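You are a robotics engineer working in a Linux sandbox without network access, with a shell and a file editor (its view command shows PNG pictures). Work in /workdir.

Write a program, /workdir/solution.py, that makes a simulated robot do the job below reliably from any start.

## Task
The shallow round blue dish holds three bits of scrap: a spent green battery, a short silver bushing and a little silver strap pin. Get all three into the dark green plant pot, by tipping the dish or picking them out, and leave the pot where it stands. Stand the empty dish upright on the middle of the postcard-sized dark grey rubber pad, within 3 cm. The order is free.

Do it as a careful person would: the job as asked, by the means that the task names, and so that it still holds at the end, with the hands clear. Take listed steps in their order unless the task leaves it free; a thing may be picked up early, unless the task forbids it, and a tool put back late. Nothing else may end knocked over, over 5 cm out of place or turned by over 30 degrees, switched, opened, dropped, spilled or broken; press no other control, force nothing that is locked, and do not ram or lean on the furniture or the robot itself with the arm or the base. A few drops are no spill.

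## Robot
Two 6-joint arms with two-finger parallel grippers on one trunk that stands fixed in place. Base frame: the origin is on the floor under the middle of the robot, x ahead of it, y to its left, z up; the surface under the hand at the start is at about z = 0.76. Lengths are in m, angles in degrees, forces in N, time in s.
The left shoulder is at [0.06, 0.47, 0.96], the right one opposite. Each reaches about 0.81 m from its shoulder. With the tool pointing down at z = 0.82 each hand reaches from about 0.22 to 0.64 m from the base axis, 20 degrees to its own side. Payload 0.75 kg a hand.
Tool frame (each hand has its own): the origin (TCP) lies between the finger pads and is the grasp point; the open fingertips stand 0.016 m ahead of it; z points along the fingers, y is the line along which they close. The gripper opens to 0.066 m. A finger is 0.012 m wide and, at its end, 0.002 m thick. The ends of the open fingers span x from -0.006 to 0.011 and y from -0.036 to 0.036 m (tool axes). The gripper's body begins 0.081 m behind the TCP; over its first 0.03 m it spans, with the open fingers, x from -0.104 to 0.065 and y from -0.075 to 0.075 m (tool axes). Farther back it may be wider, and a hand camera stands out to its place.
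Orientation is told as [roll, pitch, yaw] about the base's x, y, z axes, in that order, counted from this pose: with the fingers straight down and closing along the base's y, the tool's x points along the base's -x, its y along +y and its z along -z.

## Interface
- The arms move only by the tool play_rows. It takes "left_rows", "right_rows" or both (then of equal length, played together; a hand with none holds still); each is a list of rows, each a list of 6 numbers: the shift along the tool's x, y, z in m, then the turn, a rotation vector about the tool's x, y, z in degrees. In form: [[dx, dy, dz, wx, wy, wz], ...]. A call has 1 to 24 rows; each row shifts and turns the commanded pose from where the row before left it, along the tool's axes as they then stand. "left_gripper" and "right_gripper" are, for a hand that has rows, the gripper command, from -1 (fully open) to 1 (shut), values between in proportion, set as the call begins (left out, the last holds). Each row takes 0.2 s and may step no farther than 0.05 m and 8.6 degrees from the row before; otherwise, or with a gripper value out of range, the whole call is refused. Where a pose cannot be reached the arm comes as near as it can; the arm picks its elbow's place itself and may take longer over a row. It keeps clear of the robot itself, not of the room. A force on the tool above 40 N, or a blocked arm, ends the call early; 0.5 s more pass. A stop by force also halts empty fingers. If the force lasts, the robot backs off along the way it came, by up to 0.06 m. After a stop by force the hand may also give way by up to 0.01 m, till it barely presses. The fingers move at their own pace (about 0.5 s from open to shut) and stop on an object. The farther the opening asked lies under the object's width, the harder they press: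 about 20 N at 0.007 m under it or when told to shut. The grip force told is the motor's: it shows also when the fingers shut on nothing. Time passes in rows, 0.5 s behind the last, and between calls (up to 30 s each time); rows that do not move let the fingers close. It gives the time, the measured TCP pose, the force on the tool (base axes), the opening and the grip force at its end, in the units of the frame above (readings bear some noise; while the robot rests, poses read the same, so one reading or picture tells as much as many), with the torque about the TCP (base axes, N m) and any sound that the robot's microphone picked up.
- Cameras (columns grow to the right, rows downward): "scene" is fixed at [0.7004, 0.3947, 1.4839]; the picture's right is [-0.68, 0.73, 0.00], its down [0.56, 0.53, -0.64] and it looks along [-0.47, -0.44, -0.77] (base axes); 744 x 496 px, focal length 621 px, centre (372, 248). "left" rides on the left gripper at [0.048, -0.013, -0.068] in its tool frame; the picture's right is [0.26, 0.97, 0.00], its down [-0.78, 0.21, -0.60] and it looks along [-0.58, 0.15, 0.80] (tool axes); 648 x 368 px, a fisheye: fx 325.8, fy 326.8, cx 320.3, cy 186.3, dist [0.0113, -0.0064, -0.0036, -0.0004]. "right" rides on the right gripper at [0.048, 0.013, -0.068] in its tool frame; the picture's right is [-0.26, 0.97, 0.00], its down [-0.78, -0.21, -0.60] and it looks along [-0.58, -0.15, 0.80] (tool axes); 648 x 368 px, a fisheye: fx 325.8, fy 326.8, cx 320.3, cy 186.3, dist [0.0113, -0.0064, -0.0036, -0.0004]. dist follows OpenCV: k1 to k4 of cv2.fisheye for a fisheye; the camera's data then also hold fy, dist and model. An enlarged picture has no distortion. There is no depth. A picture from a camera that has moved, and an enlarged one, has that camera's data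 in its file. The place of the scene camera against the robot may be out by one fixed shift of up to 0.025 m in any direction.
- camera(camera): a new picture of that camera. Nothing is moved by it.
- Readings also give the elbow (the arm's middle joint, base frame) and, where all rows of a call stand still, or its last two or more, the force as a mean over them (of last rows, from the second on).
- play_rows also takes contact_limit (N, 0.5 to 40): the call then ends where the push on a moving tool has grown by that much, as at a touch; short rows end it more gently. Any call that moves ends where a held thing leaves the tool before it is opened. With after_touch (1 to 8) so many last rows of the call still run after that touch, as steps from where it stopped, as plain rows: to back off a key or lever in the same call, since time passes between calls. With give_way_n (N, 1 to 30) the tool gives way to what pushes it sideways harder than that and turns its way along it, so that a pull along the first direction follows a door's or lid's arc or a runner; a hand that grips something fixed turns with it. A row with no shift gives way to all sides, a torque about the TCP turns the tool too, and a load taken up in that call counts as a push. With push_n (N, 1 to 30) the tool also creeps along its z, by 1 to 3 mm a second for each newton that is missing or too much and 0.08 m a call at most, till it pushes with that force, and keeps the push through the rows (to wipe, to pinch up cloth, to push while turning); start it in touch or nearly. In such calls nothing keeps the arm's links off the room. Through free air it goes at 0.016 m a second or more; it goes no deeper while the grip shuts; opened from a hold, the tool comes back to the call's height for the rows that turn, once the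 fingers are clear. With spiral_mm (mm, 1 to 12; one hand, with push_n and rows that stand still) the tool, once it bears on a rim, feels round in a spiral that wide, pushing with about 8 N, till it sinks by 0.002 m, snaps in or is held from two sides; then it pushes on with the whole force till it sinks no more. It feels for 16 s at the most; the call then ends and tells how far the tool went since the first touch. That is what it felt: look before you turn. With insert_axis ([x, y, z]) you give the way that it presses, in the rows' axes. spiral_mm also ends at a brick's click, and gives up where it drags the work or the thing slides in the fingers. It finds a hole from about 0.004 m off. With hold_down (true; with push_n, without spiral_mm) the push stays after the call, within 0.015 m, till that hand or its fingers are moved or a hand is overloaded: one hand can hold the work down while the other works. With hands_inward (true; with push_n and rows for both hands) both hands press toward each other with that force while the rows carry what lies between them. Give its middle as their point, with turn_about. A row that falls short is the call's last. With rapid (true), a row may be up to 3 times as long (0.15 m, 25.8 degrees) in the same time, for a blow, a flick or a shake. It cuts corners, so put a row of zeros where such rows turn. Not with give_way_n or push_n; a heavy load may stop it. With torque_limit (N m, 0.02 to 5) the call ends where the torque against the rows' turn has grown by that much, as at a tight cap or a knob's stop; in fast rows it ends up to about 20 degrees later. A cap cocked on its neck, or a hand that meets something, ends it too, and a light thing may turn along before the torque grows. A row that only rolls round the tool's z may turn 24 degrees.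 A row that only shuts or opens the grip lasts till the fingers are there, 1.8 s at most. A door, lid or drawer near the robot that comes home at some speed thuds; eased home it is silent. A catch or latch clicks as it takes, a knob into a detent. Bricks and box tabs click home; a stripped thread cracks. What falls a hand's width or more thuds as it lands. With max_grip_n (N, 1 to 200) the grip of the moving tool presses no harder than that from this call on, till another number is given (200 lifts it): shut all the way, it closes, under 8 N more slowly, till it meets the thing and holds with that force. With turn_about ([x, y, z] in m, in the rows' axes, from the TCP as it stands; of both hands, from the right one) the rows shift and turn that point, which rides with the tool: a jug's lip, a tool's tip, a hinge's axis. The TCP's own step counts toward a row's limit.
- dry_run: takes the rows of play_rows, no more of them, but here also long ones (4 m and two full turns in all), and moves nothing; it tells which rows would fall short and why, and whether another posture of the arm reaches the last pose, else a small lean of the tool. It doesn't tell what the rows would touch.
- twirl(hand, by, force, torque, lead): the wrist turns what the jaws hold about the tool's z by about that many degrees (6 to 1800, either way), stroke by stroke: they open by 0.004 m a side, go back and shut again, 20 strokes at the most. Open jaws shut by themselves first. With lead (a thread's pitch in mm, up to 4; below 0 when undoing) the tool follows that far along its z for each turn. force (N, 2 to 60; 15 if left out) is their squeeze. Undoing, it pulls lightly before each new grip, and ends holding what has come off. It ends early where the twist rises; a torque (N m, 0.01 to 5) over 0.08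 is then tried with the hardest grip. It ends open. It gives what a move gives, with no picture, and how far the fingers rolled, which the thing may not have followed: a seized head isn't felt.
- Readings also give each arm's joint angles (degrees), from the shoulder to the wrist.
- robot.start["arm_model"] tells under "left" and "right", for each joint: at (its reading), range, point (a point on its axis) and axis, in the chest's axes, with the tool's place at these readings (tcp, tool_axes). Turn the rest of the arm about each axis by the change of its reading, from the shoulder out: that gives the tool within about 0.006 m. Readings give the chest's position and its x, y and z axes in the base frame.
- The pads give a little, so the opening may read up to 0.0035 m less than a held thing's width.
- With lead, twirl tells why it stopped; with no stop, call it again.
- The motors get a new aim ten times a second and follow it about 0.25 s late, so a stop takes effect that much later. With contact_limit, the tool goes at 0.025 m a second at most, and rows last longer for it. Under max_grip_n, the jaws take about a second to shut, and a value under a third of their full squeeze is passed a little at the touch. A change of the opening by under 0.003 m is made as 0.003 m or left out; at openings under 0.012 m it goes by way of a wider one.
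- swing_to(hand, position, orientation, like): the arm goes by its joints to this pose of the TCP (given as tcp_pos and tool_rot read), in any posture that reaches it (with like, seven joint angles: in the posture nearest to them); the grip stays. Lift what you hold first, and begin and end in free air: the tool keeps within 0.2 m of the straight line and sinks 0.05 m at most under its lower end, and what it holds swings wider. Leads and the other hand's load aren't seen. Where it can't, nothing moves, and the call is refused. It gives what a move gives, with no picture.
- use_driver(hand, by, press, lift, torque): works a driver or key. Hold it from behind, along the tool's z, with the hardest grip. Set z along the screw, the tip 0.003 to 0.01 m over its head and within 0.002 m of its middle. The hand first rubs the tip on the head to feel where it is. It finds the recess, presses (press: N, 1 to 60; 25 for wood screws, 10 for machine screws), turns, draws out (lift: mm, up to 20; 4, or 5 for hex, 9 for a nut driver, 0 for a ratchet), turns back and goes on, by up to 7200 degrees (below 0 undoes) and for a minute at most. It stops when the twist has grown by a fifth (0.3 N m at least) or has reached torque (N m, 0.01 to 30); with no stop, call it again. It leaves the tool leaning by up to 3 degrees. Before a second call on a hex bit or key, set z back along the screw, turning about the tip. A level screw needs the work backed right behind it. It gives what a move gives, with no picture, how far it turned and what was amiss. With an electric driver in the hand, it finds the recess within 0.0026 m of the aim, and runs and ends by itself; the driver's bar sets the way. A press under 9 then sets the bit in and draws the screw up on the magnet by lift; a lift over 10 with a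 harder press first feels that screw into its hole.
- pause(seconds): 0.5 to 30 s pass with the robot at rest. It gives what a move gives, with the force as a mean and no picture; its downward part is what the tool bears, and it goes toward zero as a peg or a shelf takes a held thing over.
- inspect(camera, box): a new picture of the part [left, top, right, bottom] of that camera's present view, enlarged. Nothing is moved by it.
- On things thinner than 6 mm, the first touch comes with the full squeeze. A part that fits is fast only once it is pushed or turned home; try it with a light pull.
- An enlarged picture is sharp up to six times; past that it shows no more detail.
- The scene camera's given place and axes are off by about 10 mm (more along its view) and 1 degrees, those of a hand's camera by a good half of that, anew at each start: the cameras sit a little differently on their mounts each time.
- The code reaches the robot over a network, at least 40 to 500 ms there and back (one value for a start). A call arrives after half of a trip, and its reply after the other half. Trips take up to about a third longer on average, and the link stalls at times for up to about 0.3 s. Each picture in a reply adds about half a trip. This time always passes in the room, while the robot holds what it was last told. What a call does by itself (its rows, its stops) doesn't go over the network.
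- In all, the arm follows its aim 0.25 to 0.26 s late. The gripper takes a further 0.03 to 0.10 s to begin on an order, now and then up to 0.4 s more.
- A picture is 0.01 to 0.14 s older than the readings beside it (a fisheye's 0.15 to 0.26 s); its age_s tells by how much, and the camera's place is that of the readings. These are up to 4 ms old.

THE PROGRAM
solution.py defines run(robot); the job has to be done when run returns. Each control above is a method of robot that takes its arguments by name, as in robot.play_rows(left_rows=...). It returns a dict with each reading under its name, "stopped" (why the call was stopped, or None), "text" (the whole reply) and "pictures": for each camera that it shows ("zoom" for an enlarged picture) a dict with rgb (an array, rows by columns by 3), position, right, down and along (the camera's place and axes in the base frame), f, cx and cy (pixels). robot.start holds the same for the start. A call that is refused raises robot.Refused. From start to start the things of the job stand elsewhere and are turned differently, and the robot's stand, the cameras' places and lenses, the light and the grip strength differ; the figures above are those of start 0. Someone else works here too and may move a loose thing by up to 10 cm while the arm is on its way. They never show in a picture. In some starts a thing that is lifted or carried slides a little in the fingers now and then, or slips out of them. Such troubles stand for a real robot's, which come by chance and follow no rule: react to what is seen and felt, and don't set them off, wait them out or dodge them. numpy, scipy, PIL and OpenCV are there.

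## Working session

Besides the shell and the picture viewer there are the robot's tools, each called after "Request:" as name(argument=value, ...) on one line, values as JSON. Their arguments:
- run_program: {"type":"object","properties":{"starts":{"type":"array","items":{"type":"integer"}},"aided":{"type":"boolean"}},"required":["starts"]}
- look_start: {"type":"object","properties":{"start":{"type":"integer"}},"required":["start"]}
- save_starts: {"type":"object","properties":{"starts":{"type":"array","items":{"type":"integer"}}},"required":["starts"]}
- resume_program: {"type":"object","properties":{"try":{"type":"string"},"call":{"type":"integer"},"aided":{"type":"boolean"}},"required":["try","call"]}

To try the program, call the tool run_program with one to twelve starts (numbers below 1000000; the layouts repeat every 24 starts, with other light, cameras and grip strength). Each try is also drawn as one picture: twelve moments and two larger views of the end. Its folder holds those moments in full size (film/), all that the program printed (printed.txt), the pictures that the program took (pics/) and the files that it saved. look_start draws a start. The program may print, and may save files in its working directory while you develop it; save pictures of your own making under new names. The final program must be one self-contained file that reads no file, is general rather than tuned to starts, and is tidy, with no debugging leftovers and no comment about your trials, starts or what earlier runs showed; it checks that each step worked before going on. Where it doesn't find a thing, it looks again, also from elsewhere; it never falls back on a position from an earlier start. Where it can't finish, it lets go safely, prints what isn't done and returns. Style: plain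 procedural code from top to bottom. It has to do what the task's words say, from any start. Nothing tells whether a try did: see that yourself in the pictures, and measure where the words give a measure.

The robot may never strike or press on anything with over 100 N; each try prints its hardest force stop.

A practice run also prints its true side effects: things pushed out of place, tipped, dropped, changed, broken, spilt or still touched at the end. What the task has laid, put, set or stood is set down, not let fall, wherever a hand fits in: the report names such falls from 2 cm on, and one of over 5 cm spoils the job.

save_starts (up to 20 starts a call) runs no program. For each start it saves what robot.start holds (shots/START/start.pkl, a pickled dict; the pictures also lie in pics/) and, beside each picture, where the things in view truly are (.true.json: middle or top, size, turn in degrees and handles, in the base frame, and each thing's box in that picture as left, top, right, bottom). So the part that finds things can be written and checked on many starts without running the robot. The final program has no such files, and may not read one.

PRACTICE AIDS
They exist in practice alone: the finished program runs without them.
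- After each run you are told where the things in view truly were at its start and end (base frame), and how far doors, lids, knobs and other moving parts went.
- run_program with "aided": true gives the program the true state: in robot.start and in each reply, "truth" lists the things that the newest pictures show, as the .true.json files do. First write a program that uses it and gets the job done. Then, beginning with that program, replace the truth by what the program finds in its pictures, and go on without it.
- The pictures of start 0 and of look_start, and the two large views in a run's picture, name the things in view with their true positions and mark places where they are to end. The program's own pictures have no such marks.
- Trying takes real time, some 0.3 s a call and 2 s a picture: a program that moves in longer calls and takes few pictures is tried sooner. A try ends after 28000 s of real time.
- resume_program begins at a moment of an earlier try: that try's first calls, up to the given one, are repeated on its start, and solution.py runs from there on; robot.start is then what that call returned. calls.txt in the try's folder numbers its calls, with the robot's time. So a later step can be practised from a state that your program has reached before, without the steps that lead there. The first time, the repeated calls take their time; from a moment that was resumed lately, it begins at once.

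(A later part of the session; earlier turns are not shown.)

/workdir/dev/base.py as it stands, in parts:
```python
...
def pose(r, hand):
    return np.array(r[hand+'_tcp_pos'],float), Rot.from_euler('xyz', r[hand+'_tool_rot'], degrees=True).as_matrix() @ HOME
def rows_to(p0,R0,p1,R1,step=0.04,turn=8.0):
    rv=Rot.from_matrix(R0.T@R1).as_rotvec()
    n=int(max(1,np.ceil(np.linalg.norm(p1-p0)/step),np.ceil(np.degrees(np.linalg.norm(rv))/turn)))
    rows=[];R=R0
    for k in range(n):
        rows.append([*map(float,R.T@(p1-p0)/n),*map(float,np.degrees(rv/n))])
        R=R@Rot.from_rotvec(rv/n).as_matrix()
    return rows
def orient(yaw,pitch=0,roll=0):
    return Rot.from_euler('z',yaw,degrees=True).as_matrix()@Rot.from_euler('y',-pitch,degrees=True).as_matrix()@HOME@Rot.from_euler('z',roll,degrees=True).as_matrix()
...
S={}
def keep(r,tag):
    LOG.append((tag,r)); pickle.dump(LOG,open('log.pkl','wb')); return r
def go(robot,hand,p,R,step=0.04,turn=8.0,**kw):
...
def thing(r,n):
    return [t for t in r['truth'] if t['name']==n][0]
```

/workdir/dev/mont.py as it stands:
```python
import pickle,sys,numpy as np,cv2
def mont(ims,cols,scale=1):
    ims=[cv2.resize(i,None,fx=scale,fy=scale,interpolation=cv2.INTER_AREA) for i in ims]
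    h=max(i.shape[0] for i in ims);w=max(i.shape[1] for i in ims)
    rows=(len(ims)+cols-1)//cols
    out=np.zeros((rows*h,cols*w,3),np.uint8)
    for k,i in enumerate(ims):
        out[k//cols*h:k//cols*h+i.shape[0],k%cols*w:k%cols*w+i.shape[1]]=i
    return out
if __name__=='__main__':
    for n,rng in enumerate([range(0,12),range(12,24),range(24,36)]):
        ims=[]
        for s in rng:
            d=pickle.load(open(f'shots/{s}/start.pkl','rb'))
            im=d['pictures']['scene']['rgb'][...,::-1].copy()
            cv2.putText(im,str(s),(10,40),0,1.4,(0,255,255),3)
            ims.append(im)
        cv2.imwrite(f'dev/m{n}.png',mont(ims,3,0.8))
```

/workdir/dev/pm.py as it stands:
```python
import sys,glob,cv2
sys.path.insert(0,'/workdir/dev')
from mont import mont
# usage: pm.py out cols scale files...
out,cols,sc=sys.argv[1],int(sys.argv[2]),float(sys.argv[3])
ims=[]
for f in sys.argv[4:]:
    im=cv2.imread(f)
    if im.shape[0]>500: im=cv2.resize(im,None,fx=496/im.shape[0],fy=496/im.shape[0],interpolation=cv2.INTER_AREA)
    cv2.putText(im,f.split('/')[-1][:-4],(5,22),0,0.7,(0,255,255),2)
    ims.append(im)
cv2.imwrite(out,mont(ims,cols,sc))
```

View /workdir/dev/a.png

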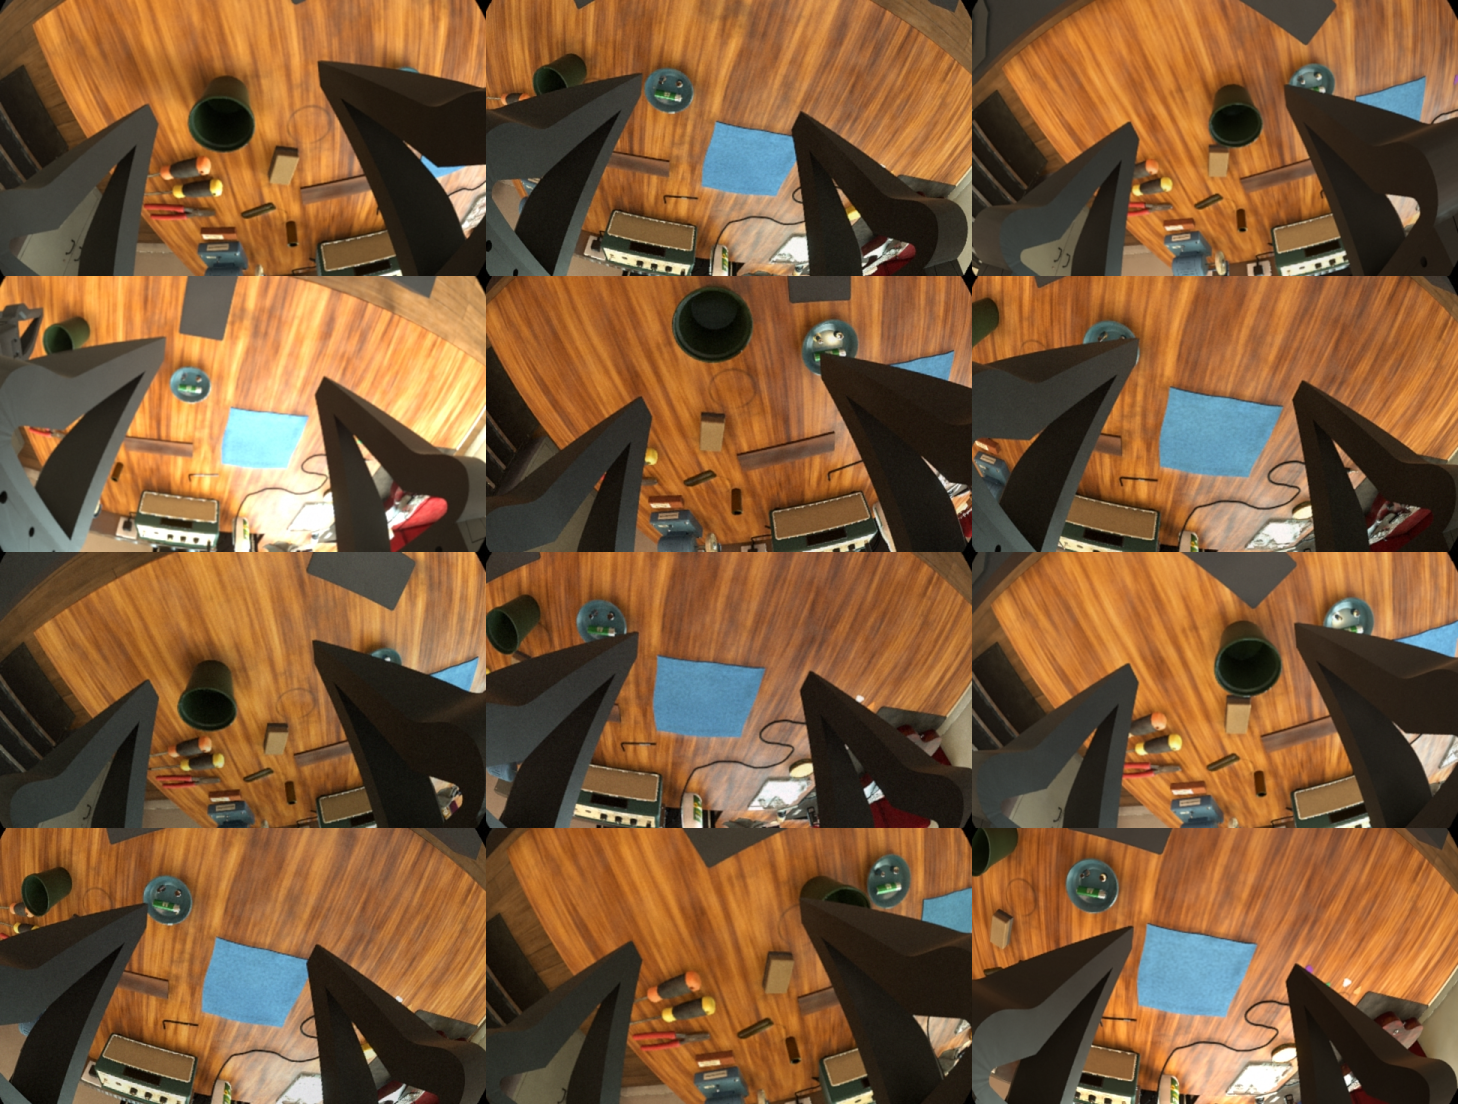

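```bash
cd /workdir; cat >> dev/base.py <<'E'
def rz(a): 
    a=np.radians(a);c,s=np.cos(a),np.sin(a);return np.array([[c,-s,0],[s,c,0],[0,0,1.]])
def ry(a):
    a=np.radians(a);c,s=np.cos(a),np.sin(a);return np.array([[c,0,s],[0,1.,0],[-s,0,c]])
SH={'left':np.array([0.06,0.47,0.96]),'right':np.array([0.06,-0.47,0.96])}
L1,L2,L3=0.306,0.3,0.2
def wrap(a): return (a+180)%360-180
def ik(hand,p,R,near=None):
    s=-1 if hand=='left' else 1
    w=p-L3*R[:,2]-SH[hand]; d=np.linalg.norm(w)
    if d>L1+L2-1e-4: return None,d
    az=np.degrees(np.arctan2(w[1],w[0])); el=np.degrees(np.arctan2(w[2],np.hypot(w[0],w[1])))
    a=np.degrees(np.arccos(np.clip((L1*L1+d*d-L2*L2)/(2*L1*d),-1,1))); b=np.degrees(np.arccos(np.clip((L2*L2+d*d-L1*L1)/(2*L2*d),-1,1)))
    q2=90-(el+a)-11.3; fe=el-b; q4=90-q2-fe
    F=rz(az)@ry(90-fe); M=F.T@R
    q6=np.degrees(np.arccos(np.clip(M[2,2],-1,1))); q5=np.degrees(np.arctan2(M[1,2],M[0,2])); q7=np.degrees(np.arctan2(M[2,1],-M[2,0]))
    A=np.array([s*az,q2,0,q4,s*q5,q6,s*q7]); B=np.array([s*az,q2,0,q4,wrap(s*q5+180),-q6,wrap(s*q7+180)])
    if near is None: return A,d
    A,B=near+wrap(A-near),near+wrap(B-near)
    return (A if np.abs(A-near).sum()<=np.abs(B-near).sum() else B),d
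def grip_in_dish(flip,lean=30,depth=0.012):
    a=np.radians(lean)
    z=np.array([-np.sin(a),0,-np.cos(a)]); y=flip*np.array([np.cos(a),0,-np.sin(a)])
    return np.array([0.0435,0,0])+z*(depth-0.016),np.column_stack([np.cross(y,z),y,z])
def path(robot,hand,poses,step=0.03,turn=6.0,**kw):
    rows=[];cur=S[hand]
    for q in poses:
        rows+=rows_to(*cur,*q,step,turn);cur=q
    for i in range(0,len(rows),24):
        r=robot.play_rows(**{hand+'_rows':rows[i:i+24]},**kw)
        if r['stopped']: print('STOP',r['stopped']);break
    S[hand]=cur
    q,Q=pose(r,hand);p,R=cur
    print(hand,'t',r['time'],'cmd',p.round(3),'err mm',((q-p)*1000).round(1),'deg',Rot.from_matrix(Q@R.T).as_rotvec(degrees=True).round(1),'F',r[hand+'_force'],'w',r[hand+'_grip_width'],r[hand+'_gripper_force'],r['stopped'],r[hand+'_joint angles'],[l for l in r['text'].split('\n') if not l.startswith(('left','right','chest','time'))])
    return r
E
cat > dev/k1.py <<'E'
import sys;sys.path.insert(0,'dev')
from base import *
L=pickle.load(open('shots/3/start.pkl','rb'))
for h in SH: print(ik(h,*pose(L,h))[0].round(1),L[h+'_joint angles'])
print(ik('left',np.array([.455,.21,.822]),orient(-30,30,90))[0].round(1))
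# slab from picture 3
c=L['pictures']['scene']
def bp(u,v,z):
    d=c['along']+c['right']*(u-c['cx'])/c['f']+c['down']*(v-c['cy'])/c['f'];return c['position']+d*(z-c['position'][2])/d[2]
print('slab',bp(372,(567-397)/.8,0.833),bp(570/.8,(565-397)/.8,0.833),'table',bp(372,(616-397)/.8,0.76))
np.set_printoptions(suppress=True,linewidth=150)
def pour_pose(pot,d,th,psi,g):
    Rd=rz(d)@ry(th)@rz(-psi)
    lip=pot+rz(d)@np.array([-0.01,0,0])+[0,0,np.interp(th,[0,30,60,90],[0.045,0.03,0.018,0.012])]
    o=lip-Rd@rz(psi)@np.array([0.045,0,0])
    return o+Rd@g[0],Rd@g[1]
pot=np.array([0.47,-0.097,0.845])
for flip in(1,-1):
  for psi in (90,-90,120,-120):
    g=grip_in_dish(flip)
    az=np.degrees(np.arctan2(*(SH['left']-pot)[1::-1]))
    for y0,y1 in ((0,0),(0,45),(0,-45)):
        q=None;o=[]
        for th in range(0,121,10):
            p,R=pour_pose(pot,az+psi+y0+(y1-y0)*th/120,th,psi,g)
            q,d=ik('left',p,R,q)
            if q is None: o.append('far %d'%th);break
            if th%40==0:o.append((q[4:].round().astype(int).tolist(),round(float(d),3)))
        print(flip,psi,y0,y1,o, 'xdown' if R[2,0]<0 else 'mountdown')
E
python3 dev/k1.py
```

```text
[ 48.9  -4.6   0.   75.5  -0.  109.6  48.9] [48.8, -4.6, 0.0, 75.5, 0.0, 109.6, 48.8]
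[ 63.5  35.7   0.   42.7  -0.  102.6  63.4] [63.5, 35.7, 0.0, 42.7, 0.0, 102.5, 63.3]
[ 34.3  22.2   0.  114.9  -9.4  13.1 -77.1]
slab [0.1505319  0.04905899 0.833     ] [0.15307547 0.5980237  0.833     ] table [0.21638093 0.04799271 0.76      ]
1 90 0 0 [([4, 50, 83], 0.567), ([-49, 55, 108], 0.564), ([-87, 73, 114], 0.576), ([-120, 86, 103], 0.598)] xdown
1 90 0 45 [([4, 50, 83], 0.567), ([-48, 74, 114], 0.591), 'far 50'] xdown
1 90 0 -45 [([4, 50, 83], 0.567), ([-45, 39, 94], 0.547), ([-122, 44, 142], 0.5), ([-168, 78, 156], 0.504)] xdown
1 -90 0 0 [([-4, 50, 97], 0.567), ([49, 55, 72], 0.564), ([87, 73, 66], 0.576), ([120, 86, 77], 0.598)] mountdown
1 -90 0 45 [([-4, 50, 97], 0.567), ([45, 39, 86], 0.547), ([122, 44, 38], 0.5), ([168, 78, 24], 0.504)] mountdown
1 -90 0 -45 [([-4, 50, 97], 0.567), ([48, 74, 66], 0.591), 'far 50'] mountdown
1 120 0 0 [([4, 44, 83], 0.54), 'far 40'] xdown
1 120 0 45 [([4, 44, 83], 0.54), 'far 30'] xdown
1 120 0 -45 [([4, 44, 83], 0.54), ([-30, 74, 74], 0.596), ([-68, 74, 70], 0.593), ([-114, 77, 88], 0.557)] xdown
1 -120 0 0 [([-4, 44, 97], 0.54), 'far 40'] mountdown
1 -120 0 45 [([-4, 44, 97], 0.54), ([30, 74, 106], 0.596), ([68, 74, 110], 0.593), ([114, 77, 92], 0.557)] mountdown
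1 -120 0 -45 [([-4, 44, 97], 0.54), 'far 30'] mountdown
-1 90 0 0 [([4, 50, -97], 0.567), ([-49, 55, -72], 0.564), ([-87, 73, -66], 0.576), ([-120, 86, -77], 0.598)] mountdown
-1 90 0 45 [([4, 50, -97], 0.567), ([-48, 74, -66], 0.591), 'far 50'] mountdown
-1 90 0 -45 [([4, 50, -97], 0.567), ([-45, 39, -86], 0.547), ([-122, 44, -38], 0.5), ([-168, 78, -24], 0.504)] mountdown
-1 -90 0 0 [([-4, 50, -83], 0.567), ([49, 55, -108], 0.564), ([87, 73, -114], 0.576), ([120, 86, -103], 0.598)] xdown
-1 -90 0 45 [([-4, 50, -83], 0.567), ([45, 39, -94], 0.547), ([122, 44, -142], 0.5), ([168, 78, -156], 0.504)] xdown
-1 -90 0 -45 [([-4, 50, -83], 0.567), ([48, 74, -114], 0.591), 'far 50'] xdown
-1 120 0 0 [([4, 44, -97], 0.54), 'far 40'] mountdown
-1 120 0 45 [([4, 44, -97], 0.54), 'far 30'] mountdown
-1 120 0 -45 [([4, 44, -97], 0.54), ([-30, 74, -106], 0.596), ([-68, 74, -110], 0.593), ([-114, 77, -92], 0.557)] mountdown
-1 -120 0 0 [([-4, 44, -83], 0.54), 'far 40'] xdown
-1 -120 0 45 [([-4, 44, -83], 0.54), ([30, 74, -74], 0.596), ([68, 74, -70], 0.593), ([114, 77, -88], 0.557)] xdown
-1 -120 0 -45 [([-4, 44, -83], 0.54), 'far 30'] xdown
```

```bash
cd /workdir; cp dev/base.py solution.py; cat >> solution.py <<'E'
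def pour_pose(pot,d,th,psi,g):
    Rd=rz(d)@ry(th)@rz(-psi)
    lip=pot+rz(d)@np.array([-0.01,0,0])+[0,0,np.interp(th,[0,30,60,90],[0.05,0.035,0.025,0.02])]
    o=lip-Rd@rz(psi)@np.array([0.045,0,0])
    return o+Rd@g[0],Rd@g[1]
def look(robot,tag,cam='left'):
    r=keep(robot.camera(camera=cam),tag)
    print('   ',tag,[(t['name'][:9],t['centre'],t['tilt']) for t in r['truth'] if t['name'] in ('pick dish','aa battery','tuner bushing','strap pin','plant pot')])
    return r
def run(robot):
    r=robot.start
    for h in ('left','right'): S[h]=pose(r,h)
    keep(r,'start')
    go(robot,'right',[0.3,-0.4,1.05],orient(0))
    r=robot.camera(camera='scene')
    d=np.array(thing(r,'pick dish')['centre'])+[0,0,0.012]
    g=grip_in_dish(1)
    az=np.degrees(np.arctan2(*(SH['left']-d)[1::-1]))+25
    Rd=rz(az);p,R=d+Rd@g[0],Rd@g[1]
    keep(path(robot,'left',[(p-R[:,2]*0.09,R)],left_gripper=0.2),'m')
    r=look(robot,'pre1')
    d=np.array(thing(r,'pick dish')['centre'])+[0,0,0.012];p,R=d+Rd@g[0],Rd@g[1]
    r=keep(path(robot,'left',[(p-R[:,2]*0.035,R)]),'m')
    look(robot,'pre2')
    e=p-R[:,2]*0.035-pose(r,'left')[0]
    r=keep(path(robot,'left',[(p+e*0.7,R)],step=0.01),'m')
    look(robot,'at')
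    r=keep(path(robot,'left',[S['left']]*4,left_gripper=1.0),'m')
    look(robot,'shut')
    r=keep(path(robot,'left',[(p+[0,0,0.03],R)],step=0.01),'m')
    look(robot,'lift')
    r=keep(path(robot,'left',[(p+[0,0,0.125],R)],step=0.02),'m')
    r=look(robot,'high','scene')
    pot=np.array(thing(r,'plant pot')['centre'])+[0,0,0.0425]
    az=np.degrees(np.arctan2(*(SH['left']-pot)[1::-1]));psi=100
    P=lambda th:pour_pose(pot,az+psi-5-35*th/120,th,psi,g)
    r=keep(path(robot,'left',[P(0)],step=0.02),'m')
    look(robot,'over')
    for a,b in ((0,40),(40,60),(60,80),(80,95),(95,110)):
        r=keep(path(robot,'left',[P(t) for t in range(a+5,b+1,5)]),'m')
        look(robot,'tilt%d'%b)
        if b in(80,110): look(robot,'tilt%d'%b,'scene')
    r=keep(path(robot,'left',[P(t) for t in range(100,-1,-10)],turn=8),'m')
    r=look(robot,'back','scene')
    pad=np.array(thing(r,'parts pad')['centre'])+[0,0,0.025]
    Rd=rz(115);p,R=pad+Rd@g[0],Rd@g[1]
    r=keep(path(robot,'left',[(p+[0,0,0.125],R),(p+[0,0,0.03],R)]),'m')
    look(robot,'pad')
    r=keep(path(robot,'left',[(p+[0,0,-0.003],R)],step=0.005),'m')
    look(robot,'down')
    r=keep(path(robot,'left',[S['left']]*3,left_gripper=0.3),'m')
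    r=keep(path(robot,'left',[(p-R[:,2]*0.08,R)],step=0.015),'m')
    look(robot,'end')
E
```

```text
(no output)
```

Request:
run_program(starts=[0,1], aided=true)

```text
start 0: the program ran to its end; ended at 56 s after 37 calls; force stops 0; side effects: none; picture: runs/004_start0/film.png
truly, at the start (base frame, m): aa battery middle [0.512, 0.18, 0.774], turned -90.0 degrees; plant pot middle [0.47, -0.097, 0.803], turned 5.0 degrees; tuner bushing middle [0.484, 0.164, 0.775], turned -90.0 degrees; strap pin middle [0.484, 0.196, 0.772], turned -90.0 degrees; pick dish middle [0.5, 0.18, 0.772], turned -90.0 degrees; parts pad middle [0.288, 0.084, 0.761], turned 107.0 degrees; sanding block middle [0.62, -0.03, 0.773], turned -20.0 degrees; cross screwdriver middle [0.6, -0.26, 0.775], turned -82.0 degrees; flat screwdriver middle [0.655, -0.26, 0.775], turned -86.0 degrees
truly, at the end (base frame, m): plant pot middle [0.474, -0.095, 0.803], turned -3.0 degrees; tuner bushing middle [0.256, 0.067, 0.778], turned 51.0 degrees; pick dish middle [0.28, 0.075, 0.774], turned -166.0 degrees; parts pad middle [0.288, 0.084, 0.761], turned 107.0 degrees; sanding block middle [0.62, -0.03, 0.773], turned -20.0 degrees; cross screwdriver middle [0.6, -0.26, 0.775], turned -82.0 degrees
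 69.9, -95.3, 50.1, 112.1] []
    tilt80 [('aa batter', [0.475, -0.09, 0.771], 59), ('plant pot', [0.47, -0.091, 0.803], 0), ('tuner bus', [0.486, -0.096, 0.888], 120), ('strap pin', [0.474, -0.069, 0.77], 90), ('pick dish', [0.496, -0.103, 0.918], 86)]
    tilt80 [('plant pot', [0.47, -0.091, 0.803], 0), ('tuner bus', [0.486, -0.096, 0.888], 120), ('pick dish', [0.496, -0.103, 0.918], 86)]
left t 34.2 cmd [ 0.462 -0.053  0.918] err mm [3.9 0.2 2.6] deg [0.1 0.4 0.3] F [3.0, -5.7, 5.1] w 0.0042 20.4 None [65.5, 51.4, 0.0, 74.6, -115.7, 57.5, 122.0] []
    tilt95 [('plant pot', [0.47, -0.091, 0.803], 0), ('tuner bus', [0.481, -0.1, 0.888], 135), ('pick dish', [0.482, -0.11, 0.92], 101)]
left t 36.4 cmd [ 0.452 -0.054  0.914] err mm [ 1.5 -1.7  3. ] deg [0.1 0.2 0.1] F [1.3, -5.9, 2.8] w 0.0042 19.8 None [65.1, 55.9, 0.0, 77.0, -133.2, 67.9, 128.2] []
    tilt110 [('plant pot', [0.47, -0.091, 0.803], 0), ('tuner bus', [0.472, -0.106, 0.889], 149), ('pick dish', [0.465, -0.116, 0.919], 116)]
    tilt110 [('plant pot', [0.47, -0.091, 0.803], 0), ('tuner bus', [0.472, -0.106, 0.889], 149), ('pick dish', [0.465, -0.116, 0.919], 116)]
left t 43.1 cmd [ 0.488 -0.022  0.899] err mm [ -0.    0.5 -19.3] deg [1.5 0.8 0.1] F [22.0, -24.5, 0.4] w 0.0042 19.8 None [47.3, 48.6, 0.0, 52.5, 7.0, 51.2, 75.1] []
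    back [('plant pot', [0.478, -0.094, 0.804], 4), ('tuner bus', [0.486, -0.077, 0.859], 7), ('pick dish', [0.509, -0.065, 0.858], 7)]
left t 47.3 cmd [0.269 0.125 0.819] err mm [ 3.6 -1.6  6.4] deg [-0.3 -0.5 -0.1] F [3.5, -1.0, 4.8] w 0.0042 19.6 None [56.5, 13.2, 0.0, 130.1, 32.7, 7.7, 49.9] []
    pad [('plant pot', [0.474, -0.095, 0.803], 0), ('tuner bus', [0.258, 0.066, 0.806], 6), ('pick dish', [0.283, 0.075, 0.805], 6)]
left t 50.4 cmd [0.269 0.125 0.786] err mm [ 3.9 -3.1  7.8] deg [-0.5 -0.6 -0.1] F [0.7, 1.7, 2.3] w 0.0042 19.9 None [56.5, 19.0, 0.0, 130.4, 87.3, 4.2, -4.9] []
    down [('plant pot', [0.474, -0.095, 0.803], 0), ('tuner bus', [0.257, 0.063, 0.778], 3), ('pick dish', [0.281, 0.072, 0.776], 3)]
left t 52.8 cmd [0.269 0.125 0.786] err mm [ 4.6 -2.2  5.7] deg [-0.5 -0.3  0.3] F [0.3, 0.2, 2.3] w 0.0234 0.1 None [56.4, 19.3, 0.0, 130.5, 92.3, 4.1, -9.5] []
left t 55.2 cmd [0.252 0.161 0.859] err mm [ 1.9 -0.7 -4.4] deg [0.7 0.2 0.1] F [7.6, -11.2, -8.1] w 0.0234 0.0 None [55.4, 2.7, 0.0, 136.9, 22.1, 12.3, 60.0] []
    end [('plant pot', [0.474, -0.095, 0.803], 0), ('tuner bus', [0.256, 0.067, 0.778], 0), ('pick dish', [0.28, 0.075, 0.774], 0)]

start 1: the program ran to its end; ended at 46 s after 37 calls; force stops 0; side effects: none; picture: runs/004_start1/film.png
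truly, at the start (base frame, m): aa battery middle [0.512, 0.18, 0.774], turned -90.0 degrees; plant pot middle [0.498, -0.026, 0.803], turned -157.0 degrees; tuner bushing middle [0.484, 0.164, 0.775], turned -90.0 degrees; strap pin middle [0.484, 0.196, 0.772], turned -90.0 degrees; pick dish middle [0.5, 0.18, 0.772], turned -90.0 degrees; parts pad middle [0.299, 0.034, 0.761], turned 120.0 degrees; sanding block middle [0.62, -0.03, 0.773], turned -20.0 degrees
truly, at the end (base frame, m): plant pot middle [0.5, -0.019, 0.803], turned 173.0 degrees; pick dish middle [0.299, 0.028, 0.774], turned -162.0 degrees; parts pad middle [0.299, 0.034, 0.761], turned 120.0 degrees; sanding block middle [0.62, -0.03, 0.773], turned -20.0 degrees; cross screwdriver middle [0.6, -0.26, 0.775], turned -82.0 degrees
t pot', [0.499, -0.012, 0.803], 0), ('tuner bus', [0.514, -0.024, 0.879], 119), ('strap pin', [0.516, -0.014, 0.885], 88), ('pick dish', [0.524, -0.023, 0.91], 84)]
    tilt80 [('plant pot', [0.499, -0.012, 0.803], 0), ('tuner bus', [0.514, -0.024, 0.879], 119), ('strap pin', [0.516, -0.014, 0.885], 88), ('pick dish', [0.524, -0.023, 0.91], 84)]
left t 26.9 cmd [0.485 0.017 0.918] err mm [2.6 0.5 3.6] deg [-0.2  0.2  0.3] F [3.3, -4.1, 3.2] w 0.0044 27.1 None [60.9, 45.6, 0.0, 87.1, -118.6, 61.5, 128.8] []
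    tilt95 [('plant pot', [0.499, -0.012, 0.803], 0), ('tuner bus', [0.512, -0.026, 0.879], 134), ('strap pin', [0.513, -0.016, 0.887], 103), ('pick dish', [0.513, -0.029, 0.912], 99)]
left t 28.4 cmd [0.476 0.015 0.914] err mm [ 0.2 -1.7  3.5] deg [-0.3  0.4  0.1] F [2.0, -4.9, 2.9] w 0.0044 27.7 None [60.5, 50.6, 0.0, 89.0, -134.0, 73.1, 133.2] []
    tilt110 [('plant pot', [0.499, -0.012, 0.803], 0), ('tuner bus', [0.506, -0.031, 0.881], 149), ('strap pin', [0.506, -0.022, 0.889], 118), ('pick dish', [0.5, -0.035, 0.912], 114)]
    tilt110 [('plant pot', [0.499, -0.012, 0.803], 0), ('tuner bus', [0.506, -0.031, 0.88], 149), ('strap pin', [0.506, -0.021, 0.888], 118), ('pick dish', [0.5, -0.035, 0.911], 114)]
left t 34.3 cmd [0.509 0.05  0.899] err mm [ -2.1   0.6 -21.5] deg [ 1.6  1.4 -0.4] F [20.5, -17.5, -2.6] w 0.0044 27.1 None [41.2, 39.8, 0.0, 69.4, 8.9, 43.9, 72.4] []
    back [('plant pot', [0.5, -0.019, 0.803], 0), ('tuner bus', [0.483, -0.007, 0.769], 100), ('strap pin', [0.514, 0.0, 0.77], 90), ('pick dish', [0.532, 0.008, 0.859], 5)]
left t 37.7 cmd [0.28  0.075 0.819] err mm [ 3.2 -0.   5.5] deg [-0.1 -0.4  0.4] F [2.6, -3.4, 4.6] w 0.0044 27.4 None [59.5, 19.3, 0.0, 119.6, 12.2, 11.1, 73.4] []
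    pad [('plant pot', [0.5, -0.019, 0.803], 0), ('pick dish', [0.3, 0.026, 0.807], 5)]
left t 40.4 cmd [0.28  0.075 0.786] err mm [ 3.4 -1.7  6.3] deg [-0.4 -0.5  0.3] F [2.9, -2.1, 4.1] w 0.0044 27.1 None [59.6, 24.5, 0.0, 119.8, 25.0, 5.7, 60.4] []
    down [('plant pot', [0.5, -0.019, 0.803], 0), ('pick dish', [0.301, 0.025, 0.777], 5)]
left t 43.3 cmd [0.28  0.075 0.786] err mm [4.7 0.2 5.2] deg [-0.1 -0.6  0.7] F [-2.7, 3.8, 1.4] w 0.0234 0.1 None [59.5, 24.6, 0.0, 119.8, 20.9, 5.7, 64.7] []
left t 45.2 cmd [0.263 0.111 0.859] err mm [ 0.5  0.1 -7.5] deg [ 0.8  0.2 -0.1] F [6.8, -12.0, -7.4] w 0.0234 0.1 None [59.1, 10.0, 0.0, 127.1, 11.6, 14.2, 73.3] []
    end [('plant pot', [0.5, -0.019, 0.803], 0), ('pick dish', [0.299, 0.028, 0.774], 0)]
```

```bash
cd /workdir; cut -c1-260 runs/004_start0/printed.txt | head -22; R=runs/004_start0/pics; python3 dev/pm.py dev/a.png 3 0.8 $(ls $R/*_left.png | sed -n '2,6p;8,12p') $(ls $R/*_scene.png | sed -n '4,5p')
```

```text
right t 2.9 cmd [ 0.3  -0.4   1.05] err mm [ 3.3  1.7 -2.9] deg [ 0.5  0.2 -0. ] F [12.6, 3.9, 2.2] w 0.0659 0.1 None [] [16.0, -19.8, 0.0, 112.8, 0.6, 87.1, 15.9]
left t 7.5 cmd [0.41  0.193 0.865] err mm [-0.7  3.3  1.6] deg [0.2 0.2 0.4] F [-8.2, 8.8, 3.3] w 0.0259 0.1 None [46.0, 14.7, 0.0, 115.8, -37.0, 30.7, 157.0] []
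    pre1 [('aa batter', [0.512, 0.18, 0.774], 0), ('plant pot', [0.47, -0.097, 0.803], 0), ('tuner bus', [0.484, 0.164, 0.775], 0), ('strap pin', [0.484, 0.196, 0.772], 0), ('pick dish', [0.5, 0.18, 0.772], 0)]
left t 9.5 cmd [0.438 0.189 0.818] err mm [-2.   1.5  2.4] deg [0.2 0.1 0.2] F [-9.9, 8.1, 5.0] w 0.0259 0.1 None [43.8, 24.0, 0.0, 112.3, -43.7, 25.1, 162.5] []
    pre2 [('aa batter', [0.512, 0.18, 0.774], 0), ('plant pot', [0.47, -0.097, 0.803], 0), ('tuner bus', [0.484, 0.164, 0.775], 0), ('strap pin', [0.484, 0.196, 0.772], 0), ('pick dish', [0.5, 0.18, 0.772], 0)]
left t 11.9 cmd [0.456 0.186 0.786] err mm [-2.5  1.4  1.5] deg [0.3 0.1 0.2] F [-10.4, 8.3, 6.6] w 0.0259 0.1 None [42.4, 30.6, 0.0, 108.7, -48.1, 22.3, 166.2] []
    at [('aa batter', [0.512, 0.18, 0.774], 0), ('plant pot', [0.47, -0.097, 0.803], 0), ('tuner bus', [0.484, 0.164, 0.775], 0), ('strap pin', [0.484, 0.196, 0.772], 0), ('pick dish', [0.5, 0.18, 0.772], 0)]
left t 14.5 cmd [0.456 0.186 0.786] err mm [0.6 0.4 2.9] deg [-0.1 -0.2  0.5] F [-7.4, 7.1, 5.2] w 0.0045 19.9 None [42.2, 30.7, 0.0, 108.2, -47.8, 22.3, 166.0] []
    shut [('aa batter', [0.497, 0.167, 0.776], 129), ('plant pot', [0.47, -0.097, 0.803], 0), ('tuner bus', [0.48, 0.155, 0.776], 5), ('strap pin', [0.49, 0.184, 0.775], 5), ('pick dish', [0.502, 0.169, 0.774], 5)]
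left t 16.8 cmd [0.455 0.187 0.817] err mm [ -2.5   3.1 -16. ] deg [1.1 1.4 0.3] F [5.9, -4.7, -11.1] w 0.0042 20.0 None [42.1, 28.5, 0.0, 108.1, -40.8, 25.2, 158.3] []
    lift [('aa batter', [0.506, 0.164, 0.786], 12), ('plant pot', [0.47, -0.097, 0.803], 0), ('tuner bus', [0.475, 0.159, 0.786], 7), ('strap pin', [0.486, 0.187, 0.787], 7), ('pick dish', [0.497, 0.172, 0.784], 7)]
left t 19.4 cmd [0.455 0.187 0.912] err mm [ -2.9   3.5 -18.1] deg [1.6 1.7 0.2] F [-0.6, 1.5, -11.4] w 0.0042 20.4 None [42.2, 17.6, 0.0, 104.0, -26.8, 38.2, 141.9] []
    high [('aa batter', [0.51, 0.167, 0.879], 12), ('plant pot', [0.47, -0.097, 0.803], 0), ('tuner bus', [0.477, 0.162, 0.88], 8), ('strap pin', [0.487, 0.191, 0.881], 8), ('pick dish', [0.498, 0.175, 0.878], 8)]
left t 23.4 cmd [ 0.488 -0.022  0.899] err mm [ 1.1  3.5 -2.6] deg [0.5 0.2 0.4] F [-20.8, 22.0, -3.9] w 0.0042 20.0 None [46.9, 46.4, 0.0, 53.9, 7.4, 51.0, 75.0] []
    over [('aa batter', [0.512, -0.077, 0.876], 12), ('plant pot', [0.47, -0.097, 0.803], 0), ('tuner bus', [0.486, -0.055, 0.878], 7), ('strap pin', [0.515, -0.044, 0.878], 7), ('pick dish', [0.51, -0.063, 0.875], 7)]
left t 26.6 cmd [ 0.49  -0.034  0.914] err mm [ 1.4  0.7 -0.7] deg [0.2 0.4 0.6] F [3.8, -3.8, 2.4] w 0.0045 19.8 None [57.4, 47.4, 0.0, 54.4, -37.3, 49.6, 83.7] []
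    tilt40 [('aa batter', [0.517, -0.093, 0.893], 52), ('plant pot', [0.47, -0.097, 0.803], 0), ('tuner bus', [0.494, -0.079, 0.881], 53), ('strap pin', [0.503, -0.079, 0.887], 60), ('pick dish', [0.517, -0.078, 0.897], 47)]
left t 28.9 cmd [ 0.483 -0.043  0.918] err mm [ 2.5  2.2 -5.3] deg [0.4 0.7 0.8] F [5.2, -10.8, 1.3] w 0.0045 20.1 None [61.7, 47.6, 0.0, 62.3, -65.4, 47.0, 96.4] []
    tilt60 [('aa batter', [0.508, -0.103, 0.893], 72), ('plant pot', [0.47, -0.097, 0.803], 0), ('tuner bus', [0.489, -0.084, 0.875], 100), ('strap pin', [0.497, -0.087, 0.885], 77), ('pick dish', [0.51, -0.088, 0.901], 67)]
left t 31.4 cmd [ 0.472 -0.05   0.92 ] err mm [ 3.4 -0.2  3.3] deg [-0.2  0.4  0.2] F [2.6, -4.6, 4.3] w 0.0045 20.0 None [64.7, 48.5, 0.0, 69.9, -95.3, 50.1, 112.1] []
    tilt80 [('aa batter', [0.475, -0.09, 0.771], 59), ('plant pot', [0.47, -0.091, 0.803], 0), ('tuner bus', [0.486, -0.096, 0.888], 120), ('strap pin', [0.474, -0.069, 0.77], 90), ('pick dish', [0.496, -0.103, 0.918], 86)]
    tilt80 [('plant pot', [0.47, -0.091, 0.803], 0), ('tuner bus', [0.486, -0.096, 0.888], 120), ('pick dish', [0.496, -0.103, 0.918], 86)]
```

View /workdir/dev/a.png

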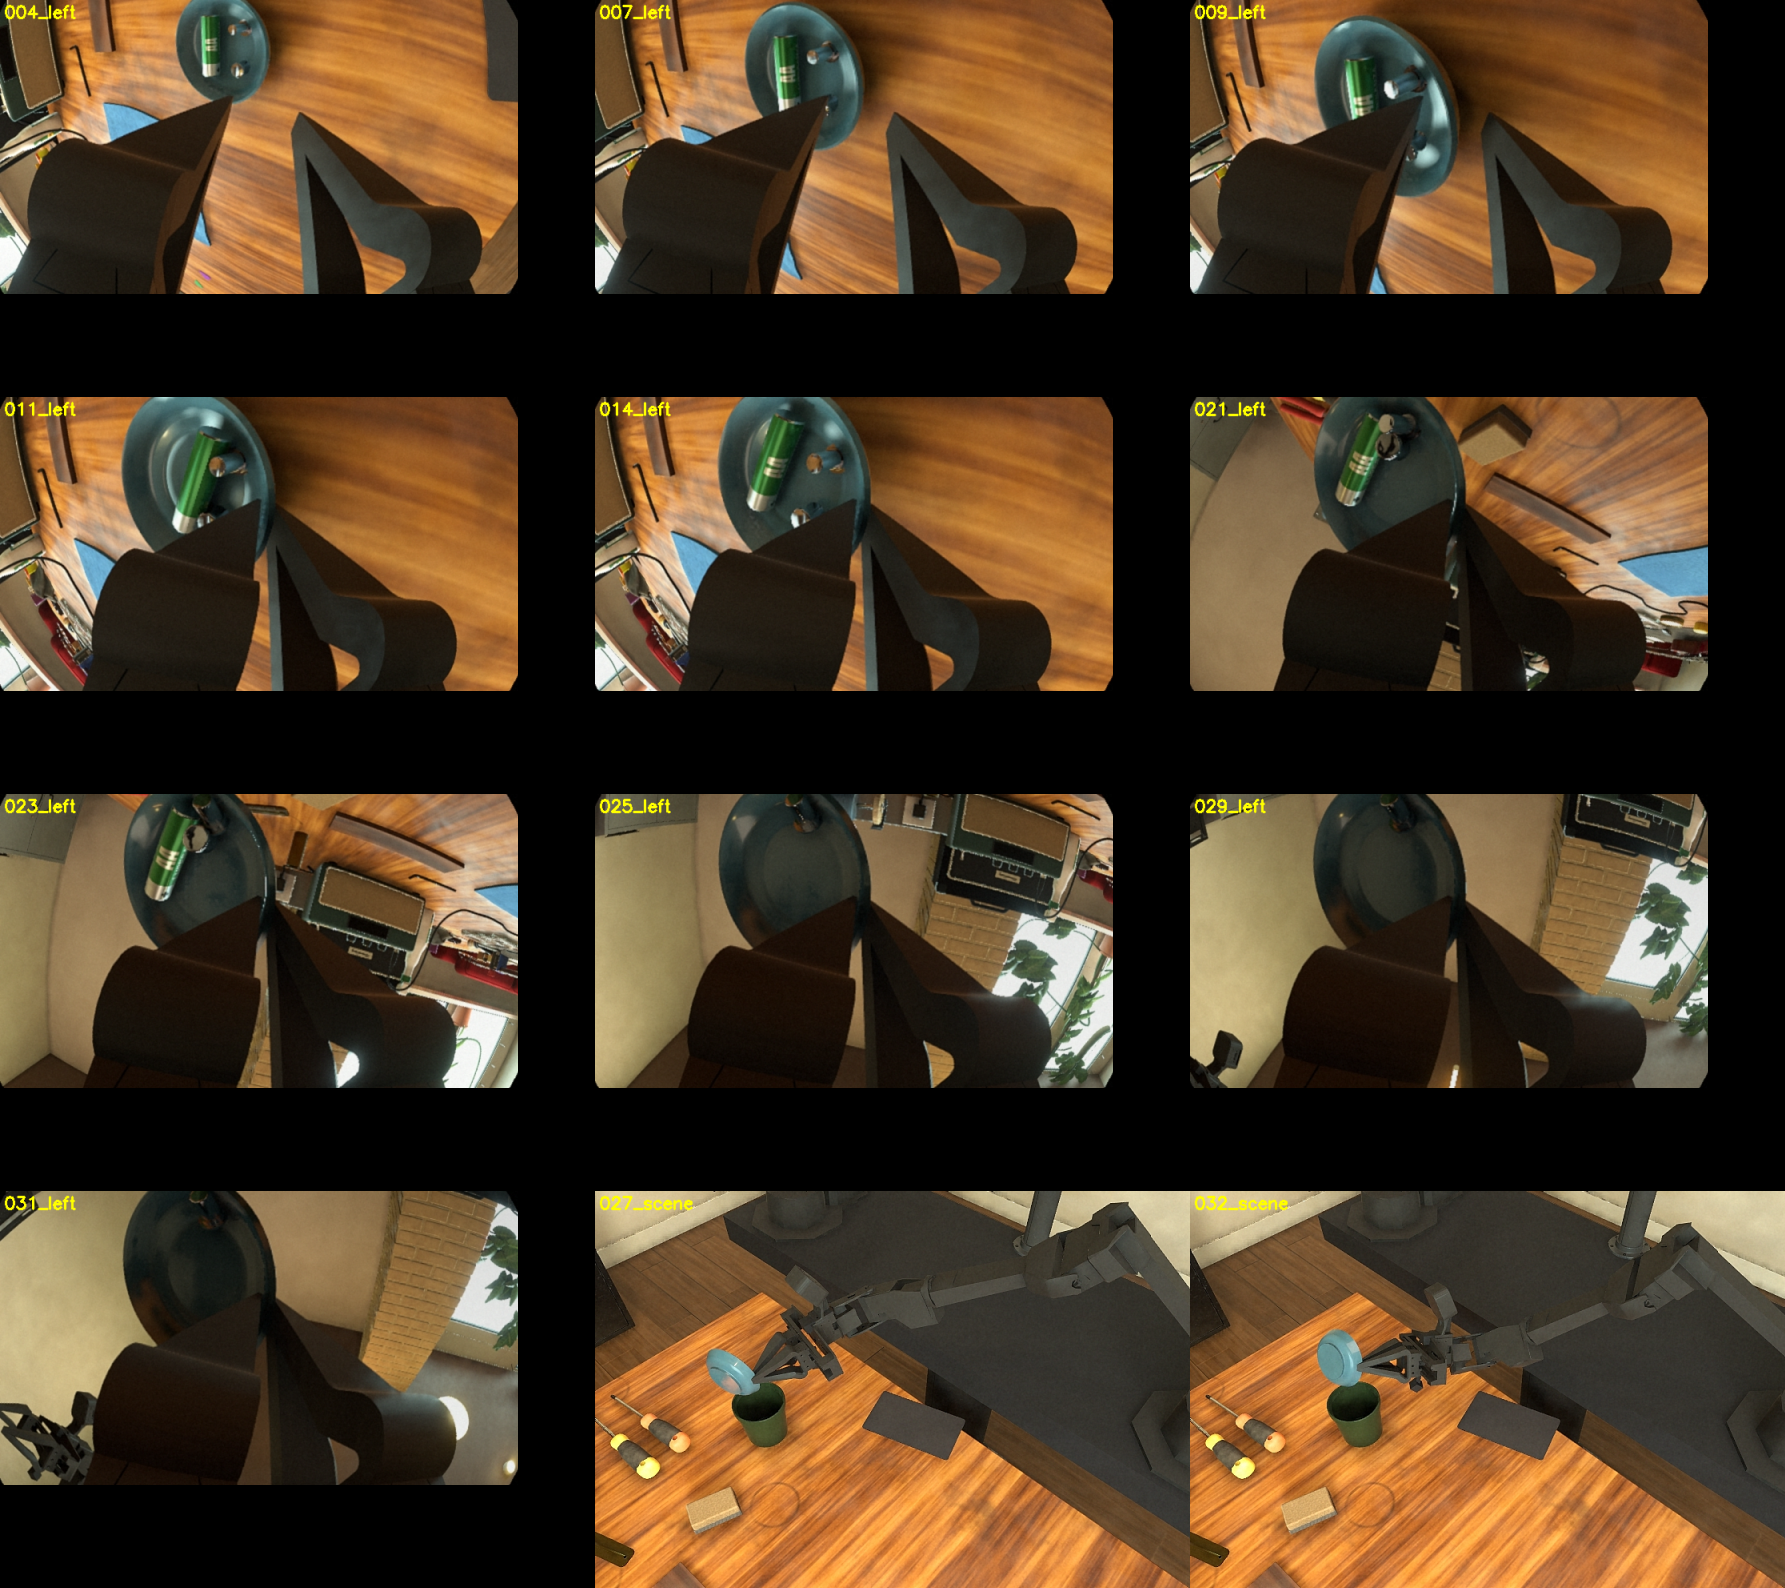

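```bash
cd /workdir; cat >> dev/base.py <<'E'
import builtins
def print(*a):
    with open('trace.txt','a') as f: builtins.print(*a,file=f)
E
cp dev/base.py solution.py; cat >> solution.py <<'E'
def look(robot,tag,r=None):
    r=keep(robot.inspect(camera='left',box=[0,0,648,368]) if tag!='scene' else robot.camera(camera='scene'),tag)
    print('   ',tag,[(t['name'][:9],t['centre'],t['tilt']) for t in r['truth'] if t['name'] in ('pick dish','aa battery','tuner bushing','strap pin','plant pot','parts pad')])
    return r
def mv(robot,poses,**kw):
    r=path(robot,'left',poses,**kw)
    p,R=pose(r,'left')
    for t in r.get('truth',[]):
        if t['name']=='pick dish': print('      dish in tool',(R.T@(np.array(t['centre'])-p)*1000).round(),t['centre'],t['tilt'])
    return r
def run(robot):
    r=robot.start
    for h in ('left','right'): S[h]=pose(r,h)
    print('start',[(t['name'][:9],t['centre']) for t in r['truth'] if t['name'] in ('pick dish','plant pot','parts pad')])
    go(robot,'right',[0.3,-0.4,1.05],orient(0))
    r=look(robot,'scene')
    d=np.array(thing(r,'pick dish')['centre'])+[0,0,0.012]
    g=grip_in_dish(1)
    az=np.degrees(np.arctan2(*(SH['left']-d)[1::-1]))-20
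    Rd=rz(az);p,R=d+Rd@g[0],Rd@g[1]
    mv(robot,[(p-R[:,2]*0.09,R)],left_gripper=0.2)
    r=look(robot,'pre1')
    d=np.array(thing(r,'pick dish')['centre'])+[0,0,0.012];p,R=d+Rd@g[0],Rd@g[1]
    r=mv(robot,[(p-R[:,2]*0.035,R)])
    e=p-R[:,2]*0.035-pose(r,'left')[0]
    mv(robot,[(p+e*0.7,R)],step=0.01)
    mv(robot,[S['left']]*4,left_gripper=1.0)
    for dp in ([0,0,0.03],[0,0,0.06],[0,0,0.14],[0,-0.1,0.14],[-0.1,0,0.14],[0,0,0.14],[-0.1,0.1,0.14],[0,0,0.04]):
        mv(robot,[(p+dp,R)],step=0.02)
    look(robot,'scene')
    mv(robot,[(p,R)],step=0.01)
    mv(robot,[S['left']]*3,left_gripper=0.3)
    mv(robot,[(p-R[:,2]*0.08,R)],step=0.015)
    look(robot,'scene')
E
```

```text
(no output)
```

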